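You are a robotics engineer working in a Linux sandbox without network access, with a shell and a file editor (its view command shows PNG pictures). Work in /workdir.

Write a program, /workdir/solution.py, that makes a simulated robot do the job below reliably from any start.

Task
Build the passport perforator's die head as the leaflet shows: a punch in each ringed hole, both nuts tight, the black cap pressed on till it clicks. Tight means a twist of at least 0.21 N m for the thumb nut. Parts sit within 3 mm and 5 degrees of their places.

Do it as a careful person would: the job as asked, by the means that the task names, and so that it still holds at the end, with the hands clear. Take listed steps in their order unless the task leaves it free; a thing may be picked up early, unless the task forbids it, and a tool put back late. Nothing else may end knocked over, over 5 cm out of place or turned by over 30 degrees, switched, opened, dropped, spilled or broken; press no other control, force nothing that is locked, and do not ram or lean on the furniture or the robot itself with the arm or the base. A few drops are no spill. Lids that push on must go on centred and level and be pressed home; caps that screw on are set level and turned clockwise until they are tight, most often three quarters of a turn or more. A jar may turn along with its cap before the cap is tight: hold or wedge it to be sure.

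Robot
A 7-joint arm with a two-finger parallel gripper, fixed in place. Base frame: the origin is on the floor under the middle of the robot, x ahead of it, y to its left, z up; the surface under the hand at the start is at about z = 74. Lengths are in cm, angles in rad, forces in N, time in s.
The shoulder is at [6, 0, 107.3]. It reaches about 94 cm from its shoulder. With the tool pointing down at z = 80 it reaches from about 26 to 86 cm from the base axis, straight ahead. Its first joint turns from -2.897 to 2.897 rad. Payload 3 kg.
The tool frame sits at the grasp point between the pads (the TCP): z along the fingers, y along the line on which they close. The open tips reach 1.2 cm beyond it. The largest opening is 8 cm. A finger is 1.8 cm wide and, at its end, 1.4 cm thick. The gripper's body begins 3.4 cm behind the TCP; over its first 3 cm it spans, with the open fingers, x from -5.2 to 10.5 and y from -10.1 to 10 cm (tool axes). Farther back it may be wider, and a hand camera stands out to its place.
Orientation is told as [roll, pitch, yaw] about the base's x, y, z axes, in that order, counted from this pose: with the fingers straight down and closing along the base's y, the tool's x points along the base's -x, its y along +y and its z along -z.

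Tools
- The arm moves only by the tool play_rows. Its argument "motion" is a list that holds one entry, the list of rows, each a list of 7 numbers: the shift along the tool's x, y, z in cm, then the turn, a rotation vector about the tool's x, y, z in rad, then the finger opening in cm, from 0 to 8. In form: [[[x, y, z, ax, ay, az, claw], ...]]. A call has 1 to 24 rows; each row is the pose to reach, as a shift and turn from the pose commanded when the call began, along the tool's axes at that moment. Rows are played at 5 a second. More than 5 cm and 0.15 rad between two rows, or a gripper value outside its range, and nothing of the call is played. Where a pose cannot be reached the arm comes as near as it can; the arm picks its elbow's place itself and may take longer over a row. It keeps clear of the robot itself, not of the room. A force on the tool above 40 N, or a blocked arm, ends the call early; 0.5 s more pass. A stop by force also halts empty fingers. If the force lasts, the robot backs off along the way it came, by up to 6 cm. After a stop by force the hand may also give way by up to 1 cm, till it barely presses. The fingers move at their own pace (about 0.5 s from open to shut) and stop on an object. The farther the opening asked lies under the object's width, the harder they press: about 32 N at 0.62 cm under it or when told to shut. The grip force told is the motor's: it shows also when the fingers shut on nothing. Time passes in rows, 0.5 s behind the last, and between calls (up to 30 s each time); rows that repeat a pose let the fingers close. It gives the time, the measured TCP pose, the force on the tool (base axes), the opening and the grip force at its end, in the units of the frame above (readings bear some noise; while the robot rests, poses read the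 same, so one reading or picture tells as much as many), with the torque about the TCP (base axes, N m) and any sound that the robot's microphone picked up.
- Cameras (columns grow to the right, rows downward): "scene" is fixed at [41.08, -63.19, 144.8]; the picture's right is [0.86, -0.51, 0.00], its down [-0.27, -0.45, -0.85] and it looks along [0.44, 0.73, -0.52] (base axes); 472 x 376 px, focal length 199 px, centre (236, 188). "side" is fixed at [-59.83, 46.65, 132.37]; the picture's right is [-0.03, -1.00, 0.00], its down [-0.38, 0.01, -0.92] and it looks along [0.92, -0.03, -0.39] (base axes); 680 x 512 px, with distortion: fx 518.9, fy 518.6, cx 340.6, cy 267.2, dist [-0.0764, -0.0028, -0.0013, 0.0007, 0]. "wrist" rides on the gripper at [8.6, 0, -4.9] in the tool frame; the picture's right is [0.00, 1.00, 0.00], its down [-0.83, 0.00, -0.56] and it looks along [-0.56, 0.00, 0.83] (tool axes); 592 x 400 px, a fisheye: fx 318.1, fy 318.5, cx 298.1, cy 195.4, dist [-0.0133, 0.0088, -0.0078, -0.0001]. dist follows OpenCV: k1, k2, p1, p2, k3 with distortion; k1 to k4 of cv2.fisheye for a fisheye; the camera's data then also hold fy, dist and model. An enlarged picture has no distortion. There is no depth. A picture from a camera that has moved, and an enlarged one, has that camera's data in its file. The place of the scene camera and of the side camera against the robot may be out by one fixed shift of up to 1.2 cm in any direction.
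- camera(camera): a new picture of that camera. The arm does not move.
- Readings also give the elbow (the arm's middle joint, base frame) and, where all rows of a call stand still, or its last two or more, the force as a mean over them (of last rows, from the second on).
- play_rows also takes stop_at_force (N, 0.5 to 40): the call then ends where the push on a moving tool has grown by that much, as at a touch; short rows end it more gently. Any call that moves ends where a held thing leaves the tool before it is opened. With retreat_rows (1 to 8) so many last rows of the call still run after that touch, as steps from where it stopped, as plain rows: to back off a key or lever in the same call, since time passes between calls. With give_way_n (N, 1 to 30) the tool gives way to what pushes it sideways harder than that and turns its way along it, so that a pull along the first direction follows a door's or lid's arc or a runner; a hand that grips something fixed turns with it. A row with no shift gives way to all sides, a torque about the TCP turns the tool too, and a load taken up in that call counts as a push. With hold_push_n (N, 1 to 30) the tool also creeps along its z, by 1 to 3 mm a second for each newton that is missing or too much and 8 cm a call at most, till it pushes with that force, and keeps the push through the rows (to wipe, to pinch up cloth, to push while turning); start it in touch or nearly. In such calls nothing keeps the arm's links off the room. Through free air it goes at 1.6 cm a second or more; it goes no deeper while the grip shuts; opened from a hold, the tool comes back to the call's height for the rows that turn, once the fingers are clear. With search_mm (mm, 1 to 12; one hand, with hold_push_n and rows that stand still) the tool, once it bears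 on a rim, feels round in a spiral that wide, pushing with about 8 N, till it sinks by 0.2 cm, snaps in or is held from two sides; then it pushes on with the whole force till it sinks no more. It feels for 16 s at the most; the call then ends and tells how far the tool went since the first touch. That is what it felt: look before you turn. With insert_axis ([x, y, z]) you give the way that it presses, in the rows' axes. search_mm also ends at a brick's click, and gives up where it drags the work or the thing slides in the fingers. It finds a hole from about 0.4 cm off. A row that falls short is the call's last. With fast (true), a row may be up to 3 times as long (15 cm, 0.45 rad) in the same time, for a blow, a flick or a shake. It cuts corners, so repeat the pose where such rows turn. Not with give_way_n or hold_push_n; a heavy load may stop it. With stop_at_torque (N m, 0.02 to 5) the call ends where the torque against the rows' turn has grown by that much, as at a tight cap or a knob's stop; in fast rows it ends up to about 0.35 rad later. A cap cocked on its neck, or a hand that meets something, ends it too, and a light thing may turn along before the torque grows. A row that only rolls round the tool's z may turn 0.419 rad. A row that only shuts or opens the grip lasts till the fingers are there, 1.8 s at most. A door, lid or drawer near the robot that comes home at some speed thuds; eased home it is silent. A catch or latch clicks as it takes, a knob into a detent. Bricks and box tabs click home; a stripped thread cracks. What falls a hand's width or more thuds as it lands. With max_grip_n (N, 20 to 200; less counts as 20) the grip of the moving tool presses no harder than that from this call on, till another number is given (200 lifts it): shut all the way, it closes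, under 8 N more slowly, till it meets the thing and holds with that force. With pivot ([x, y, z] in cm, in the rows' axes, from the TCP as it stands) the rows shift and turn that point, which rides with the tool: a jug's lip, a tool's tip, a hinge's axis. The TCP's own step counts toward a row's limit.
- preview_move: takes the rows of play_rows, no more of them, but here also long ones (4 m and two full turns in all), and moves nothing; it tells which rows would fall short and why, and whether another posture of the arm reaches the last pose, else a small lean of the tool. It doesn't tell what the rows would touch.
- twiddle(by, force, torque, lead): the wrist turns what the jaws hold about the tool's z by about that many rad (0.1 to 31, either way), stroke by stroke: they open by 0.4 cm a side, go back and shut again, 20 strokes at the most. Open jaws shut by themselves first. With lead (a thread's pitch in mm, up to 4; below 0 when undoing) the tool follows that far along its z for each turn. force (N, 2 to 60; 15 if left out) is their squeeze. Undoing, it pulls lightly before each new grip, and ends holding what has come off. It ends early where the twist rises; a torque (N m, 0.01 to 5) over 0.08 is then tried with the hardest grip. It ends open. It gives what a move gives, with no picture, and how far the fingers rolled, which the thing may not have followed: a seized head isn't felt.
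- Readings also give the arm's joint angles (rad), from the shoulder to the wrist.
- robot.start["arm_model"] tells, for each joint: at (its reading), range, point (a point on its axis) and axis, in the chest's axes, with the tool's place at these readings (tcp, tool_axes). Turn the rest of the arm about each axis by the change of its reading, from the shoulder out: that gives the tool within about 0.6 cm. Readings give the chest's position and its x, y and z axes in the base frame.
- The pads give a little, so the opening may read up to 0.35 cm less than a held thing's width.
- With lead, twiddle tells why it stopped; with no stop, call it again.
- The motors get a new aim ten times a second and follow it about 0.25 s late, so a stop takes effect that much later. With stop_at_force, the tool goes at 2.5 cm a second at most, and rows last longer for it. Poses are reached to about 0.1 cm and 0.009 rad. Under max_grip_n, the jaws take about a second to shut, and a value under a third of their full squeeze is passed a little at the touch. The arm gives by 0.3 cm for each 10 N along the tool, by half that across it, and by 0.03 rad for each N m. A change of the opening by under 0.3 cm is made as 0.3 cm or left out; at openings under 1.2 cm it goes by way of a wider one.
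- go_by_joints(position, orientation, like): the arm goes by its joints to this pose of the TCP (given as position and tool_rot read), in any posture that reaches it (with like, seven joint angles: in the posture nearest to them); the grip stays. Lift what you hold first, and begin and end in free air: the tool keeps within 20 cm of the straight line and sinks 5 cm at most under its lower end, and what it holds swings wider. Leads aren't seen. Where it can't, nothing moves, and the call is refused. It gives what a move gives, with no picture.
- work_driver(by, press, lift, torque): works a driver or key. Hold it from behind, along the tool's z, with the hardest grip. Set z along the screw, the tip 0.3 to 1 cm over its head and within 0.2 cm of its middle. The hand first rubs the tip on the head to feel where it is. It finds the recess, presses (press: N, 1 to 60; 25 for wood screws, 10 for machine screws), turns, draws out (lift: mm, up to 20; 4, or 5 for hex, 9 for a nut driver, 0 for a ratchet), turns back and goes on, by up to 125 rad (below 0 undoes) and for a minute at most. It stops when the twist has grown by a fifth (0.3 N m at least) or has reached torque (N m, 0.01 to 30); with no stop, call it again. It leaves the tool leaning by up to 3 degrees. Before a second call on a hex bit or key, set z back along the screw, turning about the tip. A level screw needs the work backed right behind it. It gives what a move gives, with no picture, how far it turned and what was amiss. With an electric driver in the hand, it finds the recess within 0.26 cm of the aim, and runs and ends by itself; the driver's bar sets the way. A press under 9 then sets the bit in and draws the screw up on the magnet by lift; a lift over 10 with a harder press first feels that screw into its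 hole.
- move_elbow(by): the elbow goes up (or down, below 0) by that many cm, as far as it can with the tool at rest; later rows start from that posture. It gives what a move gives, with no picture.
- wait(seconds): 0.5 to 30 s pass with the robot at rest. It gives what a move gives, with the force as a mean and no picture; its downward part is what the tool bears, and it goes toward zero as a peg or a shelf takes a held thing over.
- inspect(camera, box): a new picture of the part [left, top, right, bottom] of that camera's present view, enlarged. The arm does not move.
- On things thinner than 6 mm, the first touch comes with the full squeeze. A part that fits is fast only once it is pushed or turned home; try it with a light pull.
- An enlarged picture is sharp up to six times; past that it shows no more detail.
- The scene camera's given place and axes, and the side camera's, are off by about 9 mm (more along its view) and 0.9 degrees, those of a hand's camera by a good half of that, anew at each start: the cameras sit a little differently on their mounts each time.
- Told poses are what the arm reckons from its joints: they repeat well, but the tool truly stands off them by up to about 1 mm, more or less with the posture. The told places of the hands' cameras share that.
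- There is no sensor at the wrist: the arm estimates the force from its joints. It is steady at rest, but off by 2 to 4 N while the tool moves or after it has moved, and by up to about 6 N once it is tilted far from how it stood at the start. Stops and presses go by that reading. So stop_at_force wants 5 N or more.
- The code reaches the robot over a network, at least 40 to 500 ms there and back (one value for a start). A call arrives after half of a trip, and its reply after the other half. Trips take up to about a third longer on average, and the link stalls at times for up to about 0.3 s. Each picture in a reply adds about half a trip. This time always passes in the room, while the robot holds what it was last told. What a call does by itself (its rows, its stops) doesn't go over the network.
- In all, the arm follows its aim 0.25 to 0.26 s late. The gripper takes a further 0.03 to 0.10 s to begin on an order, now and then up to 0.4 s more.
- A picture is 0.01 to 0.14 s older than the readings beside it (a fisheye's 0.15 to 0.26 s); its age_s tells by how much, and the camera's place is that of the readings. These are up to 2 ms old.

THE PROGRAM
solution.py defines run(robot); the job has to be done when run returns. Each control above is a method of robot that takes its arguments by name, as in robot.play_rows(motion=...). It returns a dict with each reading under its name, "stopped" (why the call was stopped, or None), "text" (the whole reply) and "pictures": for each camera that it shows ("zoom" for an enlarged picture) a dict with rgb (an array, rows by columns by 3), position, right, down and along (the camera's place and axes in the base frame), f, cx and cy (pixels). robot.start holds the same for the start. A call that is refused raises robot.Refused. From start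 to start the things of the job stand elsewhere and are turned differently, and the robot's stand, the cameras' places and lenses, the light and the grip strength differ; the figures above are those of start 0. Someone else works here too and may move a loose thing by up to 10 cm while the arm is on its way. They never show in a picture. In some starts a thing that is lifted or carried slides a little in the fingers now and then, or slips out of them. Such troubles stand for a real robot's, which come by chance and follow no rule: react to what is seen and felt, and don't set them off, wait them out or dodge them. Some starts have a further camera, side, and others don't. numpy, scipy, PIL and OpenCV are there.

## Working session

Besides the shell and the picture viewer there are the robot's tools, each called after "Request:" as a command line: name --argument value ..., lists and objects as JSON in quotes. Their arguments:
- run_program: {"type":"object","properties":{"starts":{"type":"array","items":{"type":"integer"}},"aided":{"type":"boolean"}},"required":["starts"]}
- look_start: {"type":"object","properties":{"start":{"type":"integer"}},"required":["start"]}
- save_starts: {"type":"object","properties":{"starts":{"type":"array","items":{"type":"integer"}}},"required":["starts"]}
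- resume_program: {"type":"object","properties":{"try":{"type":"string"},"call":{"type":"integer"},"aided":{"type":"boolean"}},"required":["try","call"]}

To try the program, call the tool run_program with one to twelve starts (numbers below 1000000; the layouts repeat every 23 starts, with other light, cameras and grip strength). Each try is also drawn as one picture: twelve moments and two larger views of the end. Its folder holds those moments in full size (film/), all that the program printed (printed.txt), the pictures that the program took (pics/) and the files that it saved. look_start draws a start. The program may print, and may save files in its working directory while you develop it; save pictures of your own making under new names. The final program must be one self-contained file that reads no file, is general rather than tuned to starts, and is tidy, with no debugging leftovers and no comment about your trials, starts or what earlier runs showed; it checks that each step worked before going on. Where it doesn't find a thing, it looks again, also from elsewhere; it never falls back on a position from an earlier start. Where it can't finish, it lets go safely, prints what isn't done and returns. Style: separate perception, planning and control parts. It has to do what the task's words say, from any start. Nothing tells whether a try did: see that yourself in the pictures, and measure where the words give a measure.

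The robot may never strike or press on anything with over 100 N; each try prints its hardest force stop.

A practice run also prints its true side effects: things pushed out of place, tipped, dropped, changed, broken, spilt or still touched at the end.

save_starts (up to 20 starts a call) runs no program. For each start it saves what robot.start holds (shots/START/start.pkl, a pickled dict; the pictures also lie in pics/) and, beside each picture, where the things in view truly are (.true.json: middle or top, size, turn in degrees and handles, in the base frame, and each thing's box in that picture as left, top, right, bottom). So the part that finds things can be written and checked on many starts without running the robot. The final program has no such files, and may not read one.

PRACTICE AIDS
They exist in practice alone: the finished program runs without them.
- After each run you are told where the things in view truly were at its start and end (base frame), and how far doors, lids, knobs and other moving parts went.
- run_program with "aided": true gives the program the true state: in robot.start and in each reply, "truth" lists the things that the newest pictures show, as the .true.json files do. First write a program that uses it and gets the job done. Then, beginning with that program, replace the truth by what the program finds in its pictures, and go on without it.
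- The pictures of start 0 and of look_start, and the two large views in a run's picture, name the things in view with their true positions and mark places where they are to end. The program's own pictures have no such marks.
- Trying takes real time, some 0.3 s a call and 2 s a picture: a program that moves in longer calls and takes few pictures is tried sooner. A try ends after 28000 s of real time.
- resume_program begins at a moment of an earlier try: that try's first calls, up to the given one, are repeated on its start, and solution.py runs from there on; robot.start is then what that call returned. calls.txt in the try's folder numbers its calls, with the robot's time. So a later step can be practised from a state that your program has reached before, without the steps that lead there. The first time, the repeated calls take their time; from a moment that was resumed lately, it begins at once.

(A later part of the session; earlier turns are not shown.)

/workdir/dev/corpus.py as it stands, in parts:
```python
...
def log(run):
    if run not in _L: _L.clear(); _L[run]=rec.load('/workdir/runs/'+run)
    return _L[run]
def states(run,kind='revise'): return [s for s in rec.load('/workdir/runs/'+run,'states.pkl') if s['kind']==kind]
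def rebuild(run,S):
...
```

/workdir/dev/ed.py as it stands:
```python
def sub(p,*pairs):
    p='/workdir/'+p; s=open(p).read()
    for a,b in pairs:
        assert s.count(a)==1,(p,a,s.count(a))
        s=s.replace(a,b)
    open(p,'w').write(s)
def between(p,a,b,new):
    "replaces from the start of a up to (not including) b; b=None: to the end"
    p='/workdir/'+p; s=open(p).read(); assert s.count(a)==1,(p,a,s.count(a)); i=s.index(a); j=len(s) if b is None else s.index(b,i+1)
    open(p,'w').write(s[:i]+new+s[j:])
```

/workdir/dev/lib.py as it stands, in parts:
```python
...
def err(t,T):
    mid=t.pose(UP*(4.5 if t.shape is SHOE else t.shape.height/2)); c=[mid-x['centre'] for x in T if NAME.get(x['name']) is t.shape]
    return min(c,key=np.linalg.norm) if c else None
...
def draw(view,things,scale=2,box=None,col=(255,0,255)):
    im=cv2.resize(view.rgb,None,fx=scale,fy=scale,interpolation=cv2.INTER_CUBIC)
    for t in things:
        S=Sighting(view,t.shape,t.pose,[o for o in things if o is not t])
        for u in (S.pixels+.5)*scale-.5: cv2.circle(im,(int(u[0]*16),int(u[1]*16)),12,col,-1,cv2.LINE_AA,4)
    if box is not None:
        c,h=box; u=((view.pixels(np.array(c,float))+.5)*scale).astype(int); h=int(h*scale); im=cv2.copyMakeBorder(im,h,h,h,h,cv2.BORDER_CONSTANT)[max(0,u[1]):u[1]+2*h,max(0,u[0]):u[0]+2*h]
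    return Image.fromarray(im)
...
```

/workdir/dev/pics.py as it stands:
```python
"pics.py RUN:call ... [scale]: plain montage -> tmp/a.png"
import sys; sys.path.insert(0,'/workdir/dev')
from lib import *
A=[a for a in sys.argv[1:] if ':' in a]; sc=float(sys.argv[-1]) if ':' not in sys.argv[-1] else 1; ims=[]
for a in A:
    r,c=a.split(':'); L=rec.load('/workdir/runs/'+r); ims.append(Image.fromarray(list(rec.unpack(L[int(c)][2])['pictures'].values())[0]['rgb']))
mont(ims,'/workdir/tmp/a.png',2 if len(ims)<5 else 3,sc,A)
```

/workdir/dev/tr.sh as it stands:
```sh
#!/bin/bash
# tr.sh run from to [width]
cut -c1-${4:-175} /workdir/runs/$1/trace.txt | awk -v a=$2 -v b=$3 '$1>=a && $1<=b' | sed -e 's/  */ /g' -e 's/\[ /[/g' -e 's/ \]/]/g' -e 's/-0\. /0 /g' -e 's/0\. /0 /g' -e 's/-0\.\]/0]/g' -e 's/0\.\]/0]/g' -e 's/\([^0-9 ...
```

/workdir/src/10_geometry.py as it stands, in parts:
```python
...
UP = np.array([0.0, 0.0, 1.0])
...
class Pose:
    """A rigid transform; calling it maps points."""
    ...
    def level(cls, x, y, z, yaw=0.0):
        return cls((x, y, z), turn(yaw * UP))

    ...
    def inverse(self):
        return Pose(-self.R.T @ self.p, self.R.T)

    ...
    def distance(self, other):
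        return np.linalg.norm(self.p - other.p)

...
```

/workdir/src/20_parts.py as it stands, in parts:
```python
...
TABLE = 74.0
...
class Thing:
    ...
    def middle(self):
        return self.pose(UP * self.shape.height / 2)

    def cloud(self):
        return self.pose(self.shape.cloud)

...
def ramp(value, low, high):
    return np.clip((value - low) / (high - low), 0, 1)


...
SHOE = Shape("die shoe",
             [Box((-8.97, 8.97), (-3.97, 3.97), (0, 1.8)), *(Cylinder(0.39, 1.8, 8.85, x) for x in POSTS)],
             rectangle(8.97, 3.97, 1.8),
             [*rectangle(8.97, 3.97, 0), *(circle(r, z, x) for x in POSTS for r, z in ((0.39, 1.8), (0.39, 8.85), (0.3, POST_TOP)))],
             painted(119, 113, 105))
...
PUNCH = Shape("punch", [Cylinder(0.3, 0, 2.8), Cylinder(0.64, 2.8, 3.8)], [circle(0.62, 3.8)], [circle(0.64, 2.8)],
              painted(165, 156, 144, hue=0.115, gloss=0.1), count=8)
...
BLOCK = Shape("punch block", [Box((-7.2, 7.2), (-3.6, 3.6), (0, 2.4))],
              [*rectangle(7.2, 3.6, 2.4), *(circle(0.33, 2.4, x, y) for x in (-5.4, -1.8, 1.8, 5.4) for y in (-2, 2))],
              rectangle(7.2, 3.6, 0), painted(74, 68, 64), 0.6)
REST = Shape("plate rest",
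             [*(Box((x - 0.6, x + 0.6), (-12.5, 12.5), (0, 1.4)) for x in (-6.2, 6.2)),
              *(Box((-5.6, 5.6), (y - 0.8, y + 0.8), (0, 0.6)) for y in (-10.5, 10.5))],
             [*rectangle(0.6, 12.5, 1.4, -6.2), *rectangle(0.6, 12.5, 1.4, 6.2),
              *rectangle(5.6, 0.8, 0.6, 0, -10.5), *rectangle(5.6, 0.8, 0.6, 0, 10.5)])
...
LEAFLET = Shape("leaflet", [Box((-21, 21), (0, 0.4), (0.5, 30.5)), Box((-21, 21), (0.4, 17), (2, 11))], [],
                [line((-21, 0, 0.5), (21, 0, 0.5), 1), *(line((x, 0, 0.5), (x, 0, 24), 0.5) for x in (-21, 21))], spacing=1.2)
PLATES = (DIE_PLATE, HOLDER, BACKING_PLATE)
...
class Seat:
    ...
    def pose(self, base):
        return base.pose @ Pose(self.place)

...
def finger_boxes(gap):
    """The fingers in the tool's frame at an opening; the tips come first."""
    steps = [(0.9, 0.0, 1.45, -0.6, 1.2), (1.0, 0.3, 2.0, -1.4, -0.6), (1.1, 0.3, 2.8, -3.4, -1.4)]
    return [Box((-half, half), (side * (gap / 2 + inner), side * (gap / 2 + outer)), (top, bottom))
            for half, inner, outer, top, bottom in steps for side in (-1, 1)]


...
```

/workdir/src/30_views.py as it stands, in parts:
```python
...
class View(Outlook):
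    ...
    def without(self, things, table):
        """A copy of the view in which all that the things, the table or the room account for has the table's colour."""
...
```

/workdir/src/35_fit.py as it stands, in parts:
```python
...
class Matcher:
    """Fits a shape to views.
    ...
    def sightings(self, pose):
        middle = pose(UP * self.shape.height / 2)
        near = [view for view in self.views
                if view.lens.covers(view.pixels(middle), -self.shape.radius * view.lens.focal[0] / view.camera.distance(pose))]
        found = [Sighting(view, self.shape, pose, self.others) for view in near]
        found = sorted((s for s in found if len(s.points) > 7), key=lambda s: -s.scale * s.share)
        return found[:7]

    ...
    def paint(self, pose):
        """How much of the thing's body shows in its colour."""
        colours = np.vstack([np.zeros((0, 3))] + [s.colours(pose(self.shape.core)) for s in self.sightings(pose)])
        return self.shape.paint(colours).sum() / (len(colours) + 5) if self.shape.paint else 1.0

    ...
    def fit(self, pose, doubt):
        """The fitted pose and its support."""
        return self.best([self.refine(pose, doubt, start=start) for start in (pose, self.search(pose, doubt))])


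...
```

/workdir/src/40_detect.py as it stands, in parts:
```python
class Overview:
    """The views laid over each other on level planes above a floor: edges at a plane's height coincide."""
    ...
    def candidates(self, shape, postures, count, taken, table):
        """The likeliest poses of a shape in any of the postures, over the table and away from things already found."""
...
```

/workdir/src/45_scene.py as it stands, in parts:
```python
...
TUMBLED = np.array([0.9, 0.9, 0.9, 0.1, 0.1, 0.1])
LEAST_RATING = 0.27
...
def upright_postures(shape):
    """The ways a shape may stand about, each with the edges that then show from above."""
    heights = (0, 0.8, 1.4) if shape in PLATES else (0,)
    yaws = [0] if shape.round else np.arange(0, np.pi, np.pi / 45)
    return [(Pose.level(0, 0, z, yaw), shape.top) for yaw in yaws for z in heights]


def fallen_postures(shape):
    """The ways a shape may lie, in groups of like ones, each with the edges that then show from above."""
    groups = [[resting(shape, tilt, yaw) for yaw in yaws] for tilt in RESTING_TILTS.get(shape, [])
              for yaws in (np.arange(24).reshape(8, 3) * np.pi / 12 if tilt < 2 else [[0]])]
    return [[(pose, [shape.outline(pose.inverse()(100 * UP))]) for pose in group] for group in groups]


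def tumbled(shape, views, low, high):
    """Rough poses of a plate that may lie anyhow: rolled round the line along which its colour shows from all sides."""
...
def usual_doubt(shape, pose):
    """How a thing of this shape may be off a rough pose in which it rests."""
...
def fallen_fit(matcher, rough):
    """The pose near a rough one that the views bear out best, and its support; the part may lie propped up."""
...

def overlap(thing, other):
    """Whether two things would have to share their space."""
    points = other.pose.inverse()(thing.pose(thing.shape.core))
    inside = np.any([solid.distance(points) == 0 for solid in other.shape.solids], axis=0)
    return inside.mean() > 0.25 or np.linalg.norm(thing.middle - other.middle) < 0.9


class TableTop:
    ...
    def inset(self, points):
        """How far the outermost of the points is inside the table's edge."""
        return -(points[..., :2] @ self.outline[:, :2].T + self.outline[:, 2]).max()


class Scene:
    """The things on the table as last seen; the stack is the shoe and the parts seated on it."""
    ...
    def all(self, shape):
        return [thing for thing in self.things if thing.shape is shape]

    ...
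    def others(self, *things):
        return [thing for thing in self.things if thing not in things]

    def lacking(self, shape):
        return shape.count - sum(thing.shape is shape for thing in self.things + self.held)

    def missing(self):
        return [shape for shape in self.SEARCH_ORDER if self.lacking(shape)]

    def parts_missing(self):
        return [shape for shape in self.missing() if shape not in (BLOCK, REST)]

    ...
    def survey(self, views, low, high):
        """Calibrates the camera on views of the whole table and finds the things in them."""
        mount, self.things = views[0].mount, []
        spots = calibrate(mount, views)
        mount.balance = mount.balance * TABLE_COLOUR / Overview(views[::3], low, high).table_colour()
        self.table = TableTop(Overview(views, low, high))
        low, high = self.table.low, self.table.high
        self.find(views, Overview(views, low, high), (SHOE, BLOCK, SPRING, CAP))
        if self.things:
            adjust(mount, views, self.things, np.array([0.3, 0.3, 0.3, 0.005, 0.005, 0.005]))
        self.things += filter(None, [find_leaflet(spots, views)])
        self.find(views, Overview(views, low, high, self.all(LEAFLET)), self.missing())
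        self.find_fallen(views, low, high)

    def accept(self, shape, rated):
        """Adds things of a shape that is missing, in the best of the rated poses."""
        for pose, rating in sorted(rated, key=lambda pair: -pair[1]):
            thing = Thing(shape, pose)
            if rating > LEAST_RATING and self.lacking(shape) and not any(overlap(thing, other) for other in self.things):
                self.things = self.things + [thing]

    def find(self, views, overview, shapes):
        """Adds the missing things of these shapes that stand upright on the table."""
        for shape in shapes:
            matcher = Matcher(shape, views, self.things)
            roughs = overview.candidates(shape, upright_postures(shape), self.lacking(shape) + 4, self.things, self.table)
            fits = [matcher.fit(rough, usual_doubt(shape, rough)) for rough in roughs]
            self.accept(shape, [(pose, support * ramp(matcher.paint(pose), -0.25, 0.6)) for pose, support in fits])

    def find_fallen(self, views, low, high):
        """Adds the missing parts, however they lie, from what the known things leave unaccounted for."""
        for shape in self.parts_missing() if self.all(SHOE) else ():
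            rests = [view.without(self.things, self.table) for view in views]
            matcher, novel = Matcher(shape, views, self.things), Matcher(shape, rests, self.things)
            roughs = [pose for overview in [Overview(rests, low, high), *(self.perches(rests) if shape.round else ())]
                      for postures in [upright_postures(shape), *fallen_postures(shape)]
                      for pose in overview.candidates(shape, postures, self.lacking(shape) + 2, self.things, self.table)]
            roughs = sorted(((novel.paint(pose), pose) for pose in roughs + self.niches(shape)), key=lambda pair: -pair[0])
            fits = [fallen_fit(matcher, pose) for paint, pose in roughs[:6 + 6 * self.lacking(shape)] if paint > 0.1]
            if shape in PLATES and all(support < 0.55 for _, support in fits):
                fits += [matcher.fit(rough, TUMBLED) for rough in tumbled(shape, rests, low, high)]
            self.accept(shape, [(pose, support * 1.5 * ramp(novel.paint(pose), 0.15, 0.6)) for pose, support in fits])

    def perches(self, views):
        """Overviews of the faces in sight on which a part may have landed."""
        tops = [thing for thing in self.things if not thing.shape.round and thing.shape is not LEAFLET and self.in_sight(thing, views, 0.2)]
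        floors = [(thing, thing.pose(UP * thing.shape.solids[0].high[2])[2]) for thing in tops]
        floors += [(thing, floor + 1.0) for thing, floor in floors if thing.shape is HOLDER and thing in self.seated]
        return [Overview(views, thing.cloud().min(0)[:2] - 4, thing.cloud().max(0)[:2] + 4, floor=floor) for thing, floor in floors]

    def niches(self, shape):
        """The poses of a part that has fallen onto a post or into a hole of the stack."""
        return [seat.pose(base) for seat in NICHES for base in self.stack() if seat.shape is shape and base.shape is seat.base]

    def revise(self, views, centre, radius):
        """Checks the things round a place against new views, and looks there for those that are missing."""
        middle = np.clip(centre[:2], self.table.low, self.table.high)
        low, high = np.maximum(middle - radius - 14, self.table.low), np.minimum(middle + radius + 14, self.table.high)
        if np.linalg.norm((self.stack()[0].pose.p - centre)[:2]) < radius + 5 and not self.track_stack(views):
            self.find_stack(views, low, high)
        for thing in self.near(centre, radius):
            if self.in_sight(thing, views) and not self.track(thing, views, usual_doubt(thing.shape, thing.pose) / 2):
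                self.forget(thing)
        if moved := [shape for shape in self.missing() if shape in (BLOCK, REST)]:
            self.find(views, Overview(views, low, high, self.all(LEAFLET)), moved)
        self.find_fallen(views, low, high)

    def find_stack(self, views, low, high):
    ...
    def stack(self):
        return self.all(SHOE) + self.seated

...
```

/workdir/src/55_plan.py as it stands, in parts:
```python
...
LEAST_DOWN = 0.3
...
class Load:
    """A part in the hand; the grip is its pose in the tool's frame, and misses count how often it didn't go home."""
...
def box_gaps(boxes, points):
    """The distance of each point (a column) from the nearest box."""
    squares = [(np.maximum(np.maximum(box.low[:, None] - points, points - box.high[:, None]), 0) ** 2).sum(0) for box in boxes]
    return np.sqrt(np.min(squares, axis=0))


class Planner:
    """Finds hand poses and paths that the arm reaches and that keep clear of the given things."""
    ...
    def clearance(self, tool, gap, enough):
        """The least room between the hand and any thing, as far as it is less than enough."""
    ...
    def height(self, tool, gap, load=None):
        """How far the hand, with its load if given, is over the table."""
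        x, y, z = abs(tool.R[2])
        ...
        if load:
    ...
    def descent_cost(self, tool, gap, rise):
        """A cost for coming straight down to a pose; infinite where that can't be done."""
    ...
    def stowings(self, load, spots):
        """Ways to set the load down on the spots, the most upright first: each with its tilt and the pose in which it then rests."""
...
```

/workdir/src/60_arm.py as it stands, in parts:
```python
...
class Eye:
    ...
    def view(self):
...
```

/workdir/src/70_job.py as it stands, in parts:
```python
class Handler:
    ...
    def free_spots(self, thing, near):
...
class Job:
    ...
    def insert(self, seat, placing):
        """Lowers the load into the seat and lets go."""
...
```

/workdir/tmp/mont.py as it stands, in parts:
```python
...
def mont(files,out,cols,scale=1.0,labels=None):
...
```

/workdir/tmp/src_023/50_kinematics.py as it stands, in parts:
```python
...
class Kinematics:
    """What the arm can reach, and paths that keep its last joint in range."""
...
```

View /workdir/tmp/a.png

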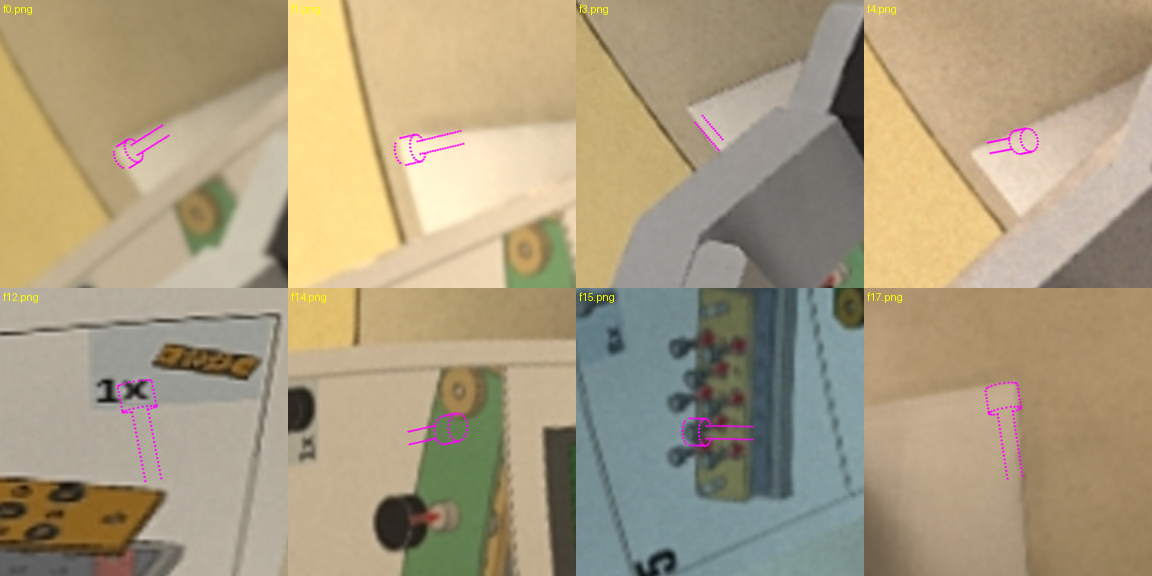

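```bash
cd /workdir && sed -i 's|ims.append(Image.fromarray(list(rec.unpack(L\[int(c)\]\[2\])|c=next(k for k in range(int(c),0,-1) if L[k][2].get("pictures")); ims.append(Image.fromarray(list(rec.unpack(L[c][2])|' dev/pics.py && rm tmp/a.png && python dev/pics.py 024_start10:272 024_start11:108 024_start12:56 024_start7:406 0.9
```

```text
(no output)
```

View /workdir/tmp/a.png

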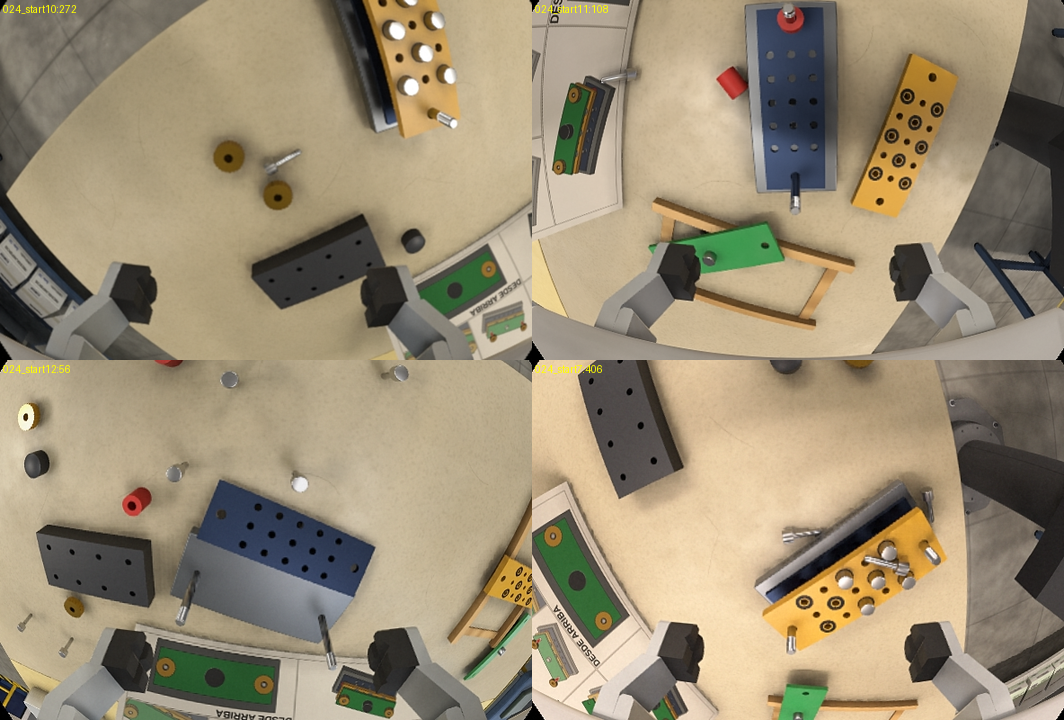

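```bash
cd /workdir && cat > tmp/p6.py <<'E'
"why no grasp in the last state of a run"
import sys; sys.path.insert(0,'/workdir/dev')
from corpus import *
for run in sys.argv[1:]:
    S=states(run,'recover')[-1]; sc,V,T,m=rebuild(run,S); k=Kinematics(log(run)[0][2]); aim=Pose(*S['aim'])
    for th in [t for t in sc.things if t not in sc.seated and t.shape.paint and (t.pose.tilt>.3)]:
        P=Planner(k,sc.others(th),aim); spots=list(itertools.islice(P.free_spots(th.shape,sc.table,th.middle),0,40,8))
        print(run,th.shape.name,'mid in shoe',sc.stack()[0].pose.inverse()(th.middle),'axis',sc.stack()[0].pose.R.T@th.pose.R[:,2])
        for fam in ([round_grasps,end_grasps] if th.shape.round else [flat_grasps]):
            C=Counter(); ok=[]
            for c,g in sorted(fam(th),key=lambda x:x[0]):
                gap=g.width+1
                if g.tool.R[2,2]>-LEAST_DOWN or c==np.inf: continue
                if P.height(g.tool,gap)<.04: C['table']+=1; continue
                if P.clearance(g.tool,gap,.8)<.06: C['clear']+=1; continue
                if P.descent_cost(g.tool,gap,6)==np.inf: C['descent']+=1; continue
                grip=g.tool.inverse()@th.pose
                passed=np.vstack([grip(th.shape.cloud)-l*g.tool.R[2] for l in (0,.7,1.4)])
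                if box_gaps(finger_boxes(gap)[:2]+P.BODY[:4],passed.T).min()<=.12: C['fits']+=1; continue
                C['ok']+=1
                if C['ok']<4: C['stow']+=next(P.stowings(Load(th,grip,g.width),spots[:1]),None) is not None
            print('  ',fam.__name__,dict(C))
E
OMP_NUM_THREADS=1 python tmp/p6.py 024_start7 024_start10 024_start11 024_start12; dev/tr.sh 024_start22 300 304 150;  dev/tr.sh 024_start22 355 440 150 | grep -v -E "went|chk|stack|fingers"
```

```text
024_start7 punch mid in shoe [-3.501 -0.879  6.424] axis [-0.635  0.763  0.121]
   round_grasps {'clear': 648}
   end_grasps {'clear': 72}
024_start7 punch mid in shoe [-10.258   0.289   0.61 ] axis [-0.274 -0.954  0.12 ]
   round_grasps {'table': 588, 'clear': 60}
   end_grasps {'table': 66, 'clear': 6}
024_start7 punch mid in shoe [ 1.753 -5.202  0.591] axis [ 0.844 -0.524  0.118]
   round_grasps {'table': 588, 'clear': 60}
   end_grasps {'table': 66, 'clear': 6}
024_start10 punch mid in shoe [  8.879 -12.975   0.751] axis [ 0.163 -0.978  0.127]
   round_grasps {'table': 588, 'clear': 60}
   end_grasps {'table': 66, 'clear': 6}
024_start11 spring mid in shoe [-1.887 -5.484  0.917] axis [-0.817 -0.577 -0.004]
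   round_grasps {'clear': 264, 'table': 1032}
   end_grasps {'table': 34, 'clear': 38}
024_start12 die plate mid in shoe [0.096 6.611 1.206] axis [0.    0.328 0.945]
   flat_grasps {'table': 12798, 'clear': 1458}
 300 654.3 fit stack .58 d [-.01 .07 .03] [0 0 0] err [.08 0 .03]
 300 654.3 stack die shoe [56.99 36.12 74.03] 2.334 err [.08 0 .03]
 300 654.3 fit punch block .90 d [.04 .03 0] [0 0 0] err [.15 .02 0]
 300 654.3 revised: gone | new thumb nut@[60.91 34.55 83.03]T3.14 err [.01 .05 .08] | missing []
 300 654.3 > fill thumb nut[-7. 0 8.25] 
 300 654.3 > pick thumb nut@[60.91 34.55 83.03]T3.14 .
 300 654.3 > pick thumb nut@[45.52 34.56 74.] .
 302 673.7 went [45.49 34.5 81.43]/[.79 0 0] e [-.03 -.06 -.02] q [.07 2.3 -.07 -.02]
 303 673.7 fit thumb nut .10 d [.03 -.05 0] [0 0 0] err [-.36 .3 .05]
 303 673.7 MISHAP things have moved round the thumb nut
 303 673.7 > recover [45.52 34.56 74.75]
 304 675.3 > look_round [45.52 34.56 74.75]
 355 806.4 DROP thumb nut u .12 [54.94 22.77 81.59]/[1.75 -.26 0]
 356 807.6 MISHAP dropped on purpose
 356 807.6 > recover None
 358 809.9 > look_round [55. 22.68 81.6]
 366 828.5 fit punch block .87 d [-.01 0 0] [0 0 0] err [.13 .02 0]
 366 828.5 revised: gone | new thumb nut@[55.04 22.81 73.49] err [.04 .08 -.46] | missing []
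 366 828.5 > fill thumb nut[7. 0 8.25] 
 366 828.5 > pick thumb nut@[55.04 22.81 73.49] .
 369 845.2 fit thumb nut .65 d [.02 -.06 .02] [-.01 .01 0] err [.07 .02 -.44]
 369 845.2 > take thumb nut@[55.06 22.75 73.51] w2.8 [55.07 22.67 75.36]/[1.71 -.04 0]
 371 851.5 feel e [.01 0 .02] 
 373 854.1 > sight thumb nut[7. 0 8.25]
 376 856.9 load thumb nut .48 d [.04 -.12 .07] [-.02 -.01 0] err [.06 -.01 -.46]
 376 856.9 load thumb nut .47 d [.05 -.11 .06] [-.02 -.01 0] err [.07 0 -.46]
 376 856.9 load thumb nut .48 d [.07 -.16 .09] [-.03 -.01 0] err [.09 -.04 -.43]
 376 856.9 = drop .00 [52.1 41.13 82.27]/[0 0 .24] grip [.12 .01 1.79]/[1.71 -.01 .03]
 376 856.9 > insert thumb nut[7. 0 8.25] drop .00 [52.1 41.13 82.27]/[0 0 .24]
 380 863.2 lined [0 -.01 .1] [-.02 .03 .02]
 381 865.4 feel e [.04 -.02 -.01] 
 381 865.4 > release 4.00
 383 867.6 > confirm thumb nut[7. 0 8.25] thumb nut@[52.13 41.1 82.31]
 384 867.6 fit thumb nut .69 d [0 -.05 -1.12] [.01 0 0] err [.09 -.1 -.3]
 384 867.6 MISHAP the thumb nut isn't in its seat
 384 867.6 > recover [57.03 36. 78.45]
 385 869.4 > look_round [57.03 36. 78.45]
 393 887.8 fit thumb nut .29 d [-.06 .04 -.14] [.02 -.06 0] err [-.02 -.03 .69]
 393 887.8 revised: gone | new | missing []
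 393 887.8 > fill thumb nut[7. 0 8.25] 
 393 887.8 > run_down 0
 396 891.5 fit thumb nut .78 d [-.01 .02 .01] [0 0 0] err [-.04 .13 .14]
 396 891.5 gauge .76
 396 891.5 > strokes thumb nut@[61.76 31.13 82.39] 34.35
 399 904.6 feel e [.04 -.03 -.01] 
 416 958.8 swung
 419 960.2 fit thumb nut .74 d [-.01 .01 0] [0 0 0] err [.02 .14 .17]
 419 960.2 gauge .08
 419 960.2 > run_down 1
 422 963.8 fit thumb nut .58 d [.01 .01 -1.07] [0 0 0] err [.04 .19 -.2]
 422 963.8 gauge -.43
 422 963.8 > tighten 0
 425 967.5 fit thumb nut .76 d [0 0 0] [0 0 0] err [.01 .18 .21]
 425 967.5 gauge .08
 426 972.1 feel e [.03 -.04 .03] 
 427 1033.4 twiddle the twist at the wrist rose to the torque asked for
 430 1035.2 fit thumb nut .68 d [-.01 -.03 -.01] [0 0 0] err [-.1 .01 .16]
 430 1035.2 gauge .07
 430 1035.2 > strokes thumb nut@[61.7 31.11 81.51] 2.00
 432 1042.1 feel e [.02 .02 -.04] 
 437 1047.3 fit thumb nut .74 d [0 0 0] [0 0 0] err [-.07 .15 .21]
 437 1047.3 gauge .04
 437 1047.3 > tighten 1
 440 1050.9 fit thumb nut .18 d [0 0 .56] [0 0 0] err [.03 .11 -1.23]
 440 1050.9 MISHAP the thumb nut doesn't show on its post
 440 1050.9 > recover [52.13 41.11 81.7]
```

```bash
cd /workdir && cat dev/slips.py; for p in 018 019 020 021 022 023 024; do python dev/slips.py $p 2>/dev/null; done; grep -h "slipped" runs/0{19,20,21,23,24}*/trace.txt | awk '{print $5,$6}' | sort | uniq -c; dev/tr.sh 024_start22 304 356 150 | grep -E "pick|take|set_aside|release|= |MISHAP|revised"
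```

```text
"slips.py prefix...: where held things left the tool"
import sys; sys.path.insert(0,'/workdir/dev')
import rec,glob,numpy as np
np.set_printoptions(precision=1,suppress=True,linewidth=200)
for p in sys.argv[1:]:
  for d in sorted(glob.glob('/workdir/runs/'+p+'*')):
    try: L=rec.load(d)
    except FileNotFoundError: continue
    g=None; k=0
    for i,(n,kw,r,t) in enumerate(L):
        if 'position' not in r: continue
        if n=='play_rows' and len(kw['motion'][0])==1 and kw['motion'][0][0][6]==0 and r['finger_gap']>.5: g=(i,r['time'],np.array(r['position']),r['finger_gap']); k+=1
        if 'left the tool' in (r.get('stopped') or '') and g: print(d[-11:],'pick',k,'call',i,'gap',g[3],'dt %.1f'%(r['time']-g[1]),'from',g[2],'at',np.array(r['position']),'dist %.1f'%np.linalg.norm(np.array(r['position'])-g[2]))
020_start15 pick 1 call 48 gap 5.58 dt 4.8 from [20.2 41.3 75.5] at [51.8 37.1 87.8] dist 34.1
020_start15 pick 5 call 118 gap 1.9 dt 6.6 from [50.2 16.  76.3] at [43.3 40.5 87.2] dist 27.7
021_start18 pick 8 call 135 gap 1.22 dt 1.3 from [82.1 14.4 77.7] at [82.1 14.4 83.6] dist 5.9
021_start19 pick 13 call 233 gap 1.22 dt 1.6 from [33.3 28.5 77.7] at [33.2 28.3 83.7] dist 6.0
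023_start21 pick 2 call 76 gap 5.58 dt 4.9 from [11.2 44.5 75.4] at [34.8 50.7 88. ] dist 27.5
/023_start9 pick 6 call 138 gap 1.8 dt 1.3 from [62.2 27.1 75.8] at [62.1 27.  81.7] dist 5.9
024_start10 pick 8 call 162 gap 1.17 dt 3.5 from [73.6  4.  78.1] at [66.  12.7 87.6] dist 14.9
024_start10 pick 14 call 266 gap 3.69 dt 1.3 from [64.6 15.2 75.5] at [64.6 15.3 81.4] dist 5.9
024_start15 pick 14 call 289 gap 1.16 dt 3.8 from [53.1 19.9 75.7] at [52.6 21.7 90.3] dist 14.7
      1 die plate
      3 punch slipped
      1 spring slipped
 312 693.0 revised: gone | new | missing []
 312 693.0 > pick thumb nut@[60.92 34.53 83.03]T3.14 .
 312 693.0 > pick thumb nut@[45.9 34.29 74.] .
 315 705.1 > take thumb nut@[45.94 34.21 74.] w2.8 [45.94 34.21 75.45]/[.79 0 0]
 322 716.2 = drop .00 [61.85 30.99 82.3]/[0 0 .42] grip [.08 0 1.34]/[.78 -.01 -.01]
 330 732.5 > release 4.00
 333 735.0 > pick thumb nut@[60.92 34.53 83.03]T3.14 .
 333 735.0 > pick thumb nut@[60.92 34.53 83.03]T3.14 .
 337 749.8 > take thumb nut@[60.89 34.61 83.03]T3.14 w2.8 [61.09 34.42 83.]/[2.36 -.26 0]
 341 764.0 = None grip [-.22 .01 .04]/[-.1 .25 -.78]
 341 764.0 > set_aside .
 344 779.4 > release 6.00
 346 782.1 > pick thumb nut@[54.92 22.87 75.5]T3.14 .
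 346 782.1 > pick thumb nut@[54.92 22.87 75.5]T3.14 .
 349 786.8 > take thumb nut@[54.91 23.07 75.5]T3.14 w2.8 [54.96 22.8 75.46]/[1.75 -.26 0]
 353 797.9 = None grip [-.24 .04 .04]/[-.24 .18 -1.82]
 353 797.9 > set_aside .
 356 807.6 MISHAP dropped on purposegrep: runs/019*/trace.txt: No such file or directory
```

```bash
cd /workdir && dev/tr.sh 024_start15 248 335 170 | grep -E "pick|take|set_aside|release|= |MISHAP|revised|fingers|load|feel|confirm"
```

```text
 248 489.3 feel e [-.01 .02 -.02] 
 248 489.3 > release 4.00
 249 490.3 fingers 2.3 2.31
 250 491.6 > confirm punch[4.2 -1.8 -1.8] punch@[46.41 39.54 78.04]
 251 491.6 > pick punch@[46.95 22.57 74.3]T1.45 .
 251 491.6 > pick punch@[46.95 22.57 74.3]T1.45 .
 255 499.2 > take punch@[46.97 22.43 74.3]T1.45 w3.8 [48.85 22.64 75.47]/[1.76 -.15 0]
 257 504.6 feel e [.01 .03 .03] 
 258 506.2 fingers .0 3.71
 259 507.6 = None grip [.08 1.88 1.19]/[.15 -2.26 2.]
 259 507.6 > set_aside .
 260 507.6 load punch .37 d [-.03 .07 -.06] [0 0 0] err [-.05 .15 -.01]
 260 507.6 load punch .53 d [-.03 .06 0] [.01 0 0] err [-.04 .13 .03]
 260 507.6 load punch .49 d [-.06 .39 -.24] [.05 -.04 .01] err [-.09 .49 -.09]
 263 521.4 feel e [-.08 -.07 -.03] 
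 263 521.4 > release 6.00
 264 522.5 fingers 4.8 4.79
 265 523.9 > pick punch@[50.77 22.36 74.3]T1.45 .
 271 534.7 MISHAP things have moved round the punch
 280 553.4 revised: gone punch@[50.77 22.36 74.3]T1.45 | new punch@[51.16 22.84 74.3]T1.45 err [.12 .08 .03] | missing []
 280 553.4 > pick punch@[51.16 22.84 74.3]T1.45 .
 284 570.5 > take punch@[50.94 22.76 74.3]T1.45 w1.3 [53.1 19.94 75.71]/[2.22 -.27 0]
 286 577.0 feel e [.04 -.01 .01] 
 287 578.0 fingers .0 1.16
 289 581.8 MISHAP the punch slipped out of the fingers
 290 583.0 fingers 1.0 .99
 299 600.3 revised: gone | new punch@[57.13 14.03 74.3]T1.45 err [.01 -.04 .03] | missing []
 299 600.3 > pick punch@[57.13 14.03 74.3]T1.45 .
 299 600.3 > pick punch@[57.13 14.03 74.3]T1.45 .
 302 613.0 > take punch@[57.11 14.09 74.3]T1.45 w3.8 [58.32 12.64 75.48]/[.69 0 0]
 304 618.5 feel e [-.08 -.05 -.04] 
 305 619.6 fingers .0 3.71
 306 621.0 = None grip [-.08 1.9 1.16]/[0 -2.35 2.08]
 306 621.0 > set_aside .
 307 621.0 load punch .36 d [.03 .03 -.01] [-.01 -.01 .01] err [.09 .04 -.04]
 307 621.0 load punch .59 d [.04 .06 .11] [.03 .01 -.01] err [.07 .05 -.02]
 307 621.0 load punch .56 d [.33 .23 -.31] [-.01 -.07 .01] err [.38 .24 -.26]
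 309 630.6 feel e [-.02 .01 -.05] 
 309 630.6 > release 6.00
 310 631.4 fingers 4.8 4.79
 311 632.8 > pick punch@[54.16 13.59 74.3]T1.45 .
 315 640.8 > take punch@[54.31 13.76 74.3]T1.45 w1.3 [55.22 10.32 75.71]/[1.83 -.27 0]
 317 647.6 feel e [.01 -.01 .04] 
 318 648.6 fingers .0 1.16
 322 655.6 load punch .79 d [.06 -.31 -.08] [-.09 -.01 0] err [.01 -.07 -.17]
 322 655.6 load punch .80 d [.08 -.32 -.09] [-.09 -.02 .01] err [.02 -.08 -.18]
 322 655.6 load punch .13 d [.07 -.47 -.04] [-.14 -.02 .01] err [.01 -.14 -.14]
 322 655.6 = drop 1.35 [43.53 37.4 77.13]/[0 0 .11] grip [-3.01 -.03 2.67]/[1.57 0 -1.09]
 326 662.5 feel e [-.02 .03 -.05] 
 326 662.5 > release 4.00
 327 663.3 fingers 2.3 2.24
 328 664.5 > confirm punch[4.2 1.8 -1.8] punch@[43.51 37.42 78.44]
 329 664.5 > pick backing plate@[36.03 67.59 75.32]T.21 .
 331 669.2 > take backing plate@[36.08 67.49 75.37]T.22 w1.6 [35.82 67.83 77.28]/[2.23 .22 0]
 333 674.9 feel e [-.03 -.01 -.01] 
 334 675.9 fingers .0 1.56
```

```bash
cd /workdir && grep -E "revised" runs/024_start11/trace.txt | cut -c1-170 | head -8; cat tmp/c1.py
```

```text
  73  147.8    revised: gone | new spring@[59.16 44.65 74.  ] err [-0.04  0.05  0.05] | missing []
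 110  235.2    revised: gone punch@[49.61 64.61 74.  ] | new spring@[44.93 58.71 75.  ]T1.57 err [-0.03  0.    0.1 ] | missing ['punch']
 119  266.7    revised: gone | new | missing ['punch']
 157  316.7    revised: gone | new | missing ['punch']
 169  361.2    revised: gone | new | missing ['punch']
 178  384.2    revised: gone | new | missing ['punch']
 215  432.4    revised: gone | new | missing ['punch']
 225  473.1    revised: gone | new | missing ['punch']
import sys; sys.path.insert(0,'/workdir/dev')
import lib
from corpus import *
G={}; _ac=Scene.accept
def ac(self,shape,rated):
    for p,r in rated: t=Thing(shape,p); e=err(t,G['T']); G['out'].append((shape.name,r,e is not None and np.linalg.norm(e)<.45,t))
    _ac(self,shape,rated)
Scene.accept=ac
for run in sys.argv[1:]:
    seen=set()
    for S in states(run):
        if len(S['views'])>6: continue
        sc,V,T,m=rebuild(run,S); known=[t for t in sc.things if t.pose.tilt<1 or t.shape is LEAFLET or err(t,T) is None or np.linalg.norm(err(t,T))<.5]
        sc.things=[t for t in known if not(t.shape is PUNCH and t.pose.tilt>1)]
        U=unknown(sc,T); key=tuple(np.round([x['centre'] for x in U]).ravel())+tuple(np.round(S['centre']/5))
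        if not sc.parts_missing() or key in seen: continue
        seen.add(key); G.update(T=T,out=[]); old=list(sc.things); t0=time.time(); sc.revise(V,S['centre'],S['radius']); o=sorted(G['out'],key=lambda x:-x[1])
        new=[t for t in sc.things if t not in old]
        print(run[4:],S['n'],'truth',*['%s/%d d%.0f'%(x['name'][-6:],x['tilt'],np.linalg.norm((x['centre']-S['centre'])[:2])) for x in U],'| T',*['%.2f'%x[1] for x in o if x[2]][:3],'| F',*['%.2f z%.1f'%(x[1],x[3].middle[2]-74) for x in o if not x[2]][:2],'| new',*['%.2f'%np.linalg.norm(err(t,T)) if err(t,T) is not None else t.shape.name for t in new],'%.0fs'%(time.time()-t0),flush=True)
```

```bash
cd /workdir && cp -r src tmp/src_024 && python - <<'E'
import sys; sys.path.insert(0,'dev')
from ed import *
between('src/45_scene.py','    def accept(self, shape, rated):','    def perches(self, views):','''    def accept(self, shape, rated):
        """Adds things of a shape that is missing, in the best of the rated poses that are possible."""
        for pose, rating in sorted(rated, key=lambda pair: -pair[1]):
            thing = Thing(shape, pose)
            if rating > LEAST_RATING and self.lacking(shape) and not sunk(thing) and not any(overlap(thing, t) for t in self.things):
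                self.things = self.things + [thing]

    def find(self, views, overview, shapes):
        """Adds the missing things of these shapes that stand upright on the table."""
        for shape in shapes:
            self.accept(shape, self.standing(shape, views, overview))

    def find_anyhow(self, views, low, high):
        """Adds the missing things, however they stand or lie."""
        overview = self.missing() and Overview(views, low, high, self.all(LEAFLET))
        for shape in self.missing() if self.all(SHOE) else ():
            fallen = self.fallen(shape, views, low, high) if shape in self.parts_missing() else []
            self.accept(shape, self.standing(shape, views, overview) + fallen)

    def standing(self, shape, views, overview):
        """Rated poses of a shape upright on the table."""
        matcher = Matcher(shape, views, self.things)
        roughs = overview.candidates(shape, upright_postures(shape), self.lacking(shape) + 4, self.things, self.table)
        fits = [matcher.fit(rough, usual_doubt(shape, rough)) for rough in roughs]
        return [(pose, support * ramp(matcher.paint(pose), -0.25, 0.6)) for pose, support in fits]

    def fallen(self, shape, views, low, high):
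        """Rated poses of a part however it lies, from what the known things leave unaccounted for."""
        rests = [view.without(self.things, self.table) for view in views]
        matcher, novel = Matcher(shape, views, self.things), Matcher(shape, rests, self.things)
        roughs = [pose for overview in [Overview(rests, low, high), *(self.perches(rests) if shape.round else ())]
                  for postures in [upright_postures(shape), *fallen_postures(shape)]
                  for pose in overview.candidates(shape, postures, self.lacking(shape) + 2, self.things, self.table)]
        roughs = sorted(((novel.paint(pose), pose) for pose in roughs + self.niches(shape)), key=lambda pair: -pair[0])
        fits = [fallen_fit(matcher, pose) for paint, pose in roughs[:6 + 6 * self.lacking(shape)] if paint > 0.1]
        if shape in PLATES and all(support < 0.55 for _, support in fits):
            fits += [matcher.fit(rough, TUMBLED) for rough in tumbled(shape, rests, low, high)]
        return [(pose, support * 1.5 * ramp(novel.paint(pose), 0.15, 0.6)) for pose, support in fits]

''')
sub('src/45_scene.py',
('''self.missing())
        self.find_fallen(views, low, high)
''','''self.missing())
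        self.find_anyhow(views, low, high)
'''),
('''        if moved := [shape for shape in self.missing() if shape in (BLOCK, REST)]:
            self.find(views, Overview(views, low, high, self.all(LEAFLET)), moved)
        self.find_fallen(views, low, high)
''','''        self.find_anyhow(views, low, high)
'''),
('''def overlap(thing, other):''','''def sunk(thing):
    """Whether a thing would have to reach into the table."""
    return thing.cloud()[:, 2].min() < TABLE - (0.3 if thing.shape.round else 0.6)


def overlap(thing, other):'''))
E
cat > tmp/c8.py <<'E'
"revise at given states: RUN:n"
import sys; sys.path.insert(0,'/workdir/dev')
from corpus import *
G={}; _ac=Scene.accept
def ac(self,shape,rated):
    G['out']+=[(r,Thing(shape,p)) for p,r in rated]; _ac(self,shape,rated)
Scene.accept=ac
for a in sys.argv[1:]:
    run,n=a.split(':'); S=next(s for s in states(run) if s['n']==int(n)); sc,V,T,m=rebuild(run,S); G['out']=[]; old=list(sc.things); t0=time.time(); sc.revise(V,S['centre'],S['radius'])
    f=lambda t:'%s t%.1f z%.1f e%s'%(t.shape.name,t.pose.tilt,t.middle[2]-74,'?' if err(t,T) is None else '%.1f'%np.linalg.norm(err(t,T)))
    print(a,'%.0fs'%(time.time()-t0),'new',[f(t) for t in sc.things if t not in old],'missing',[s.name for s in sc.missing()],'| top',['%.2f %s'%(r,f(t)) for r,t in sorted(G['out'],key=lambda x:-x[0])[:5]])
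E
export OMP_NUM_THREADS=1; python tmp/c8.py 024_start11:110 024_start11:157 & python tmp/c8.py 024_start22:366 024_start22:300 024_start7:176 024_start7:221 024_start7:299; wait
```

```text
024_start11:110 13s new ['spring t1.6 z1.0 e0.1'] missing ['punch'] | top ['1.03 spring t1.6 z1.0 e0.1', '1.03 spring t1.6 z1.0 e0.1', '1.03 spring t1.6 z1.0 e0.1', '1.02 spring t1.6 z1.0 e0.1', '0.61 spring t1.8 z1.2 e0.4']
024_start11:157 19s new [] missing ['punch'] | top ['-0.01 punch t0.0 z1.9 e20.4', '-0.01 punch t0.0 z1.9 e55.0', '-0.02 punch t0.0 z1.9 e60.6', '-0.04 punch t0.0 z1.9 e65.0', '-0.10 punch t0.0 z1.9 e58.3']
024_start22:366 9s new ['thumb nut t3.1 z0.8 e0.1'] missing [] | top ['1.03 thumb nut t0.0 z0.2 e0.5', '0.97 thumb nut t3.1 z0.8 e0.1', '0.63 thumb nut t0.0 z0.8 e0.1', '0.38 thumb nut t2.0 z0.6 e0.1', '0.36 thumb nut t2.0 z1.1 e0.6']
024_start22:300 8s new ['thumb nut t3.1 z8.3 e0.1'] missing [] | top ['0.97 thumb nut t3.1 z8.3 e0.1', '0.90 thumb nut t0.0 z7.8 e0.4', '0.81 thumb nut t0.0 z0.8 e0.1', '0.31 thumb nut t2.2 z8.4 e0.4', '0.28 thumb nut t2.1 z8.5 e0.5']
024_start7:176 11s new ['punch t1.5 z6.4 e0.2'] missing ['punch'] | top ['0.61 punch t1.5 z6.4 e0.2', '0.54 punch t1.5 z6.4 e0.1', '0.53 punch t1.5 z6.4 e0.1', '0.40 punch t1.8 z5.6 e0.9', '0.21 punch t1.8 z6.4 e0.2']
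024_start7:221 12s new ['punch t1.5 z6.4 e0.1', 'punch t1.5 z0.5 e0.1'] missing ['punch'] | top ['0.38 punch t1.5 z6.4 e0.1', '0.35 punch t1.5 z0.5 e0.1', '0.34 punch t1.5 z0.5 e0.2', '0.32 punch t1.5 z6.3 e0.2', '0.29 punch t1.6 z6.4 e0.1']
024_start7:299 9s new [] missing ['punch'] | top ['0.19 punch t1.5 z0.5 e0.3', '0.16 punch t0.0 z1.9 e12.0', '0.16 punch t1.5 z0.5 e0.1', '0.10 punch t1.5 z0.5 e1.0', '0.08 punch t0.0 z1.9 e9.0']
```

```bash
cd /workdir && cat > tmp/c9.py <<'E'
import sys; sys.path.insert(0,'/workdir/dev')
from corpus import *
run='024_start11'; ims=[]
for n in (110,157):
    S=next(s for s in states(run) if s['n']==n); sc,V,T,m=rebuild(run,S); p=np.array([54.0,68.1,74]); Lf=sc.all(LEAFLET)[0]
    print(Pose.level(*Lf.pose.p,Lf.pose.yaw).inverse()(p),sc.table.inset(p))
    M=Matcher(PUNCH,V,[t for t in sc.things if t.pose.distance(Pose(p))>6 or t.shape is not PUNCH]); q,s=M.fit(Pose(p),usual_doubt(PUNCH,Pose())); print(q.p,s,M.paint(q),[round(x.share,2) for x in M.sightings(q)])
    for x in M.sightings(q)[:4]: ims.append(draw(x.view,[Lf,Thing(PUNCH,q)],3,(p+2*UP,45)))
mont(ims,'tmp/a.png',4,1)
E
OMP_NUM_THREADS=1 python tmp/c9.py
```

```text
[-4.873  0.236  0.   ] 15.391034563181577
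[54.123 68.244 74.   ] 0.19349423846852223 0.9292570112056145 [np.float64(0.92), np.float64(0.94)]
[-4.873  0.236  0.   ] 15.391034563181577
[54.207 68.247 74.   ] 0.09537126422497824 0.9116512267455036 [np.float64(0.88), np.float64(0.89), np.float64(0.87), np.float64(0.9), np.float64(0.92), np.float64(0.91), np.float64(0.9)]
```

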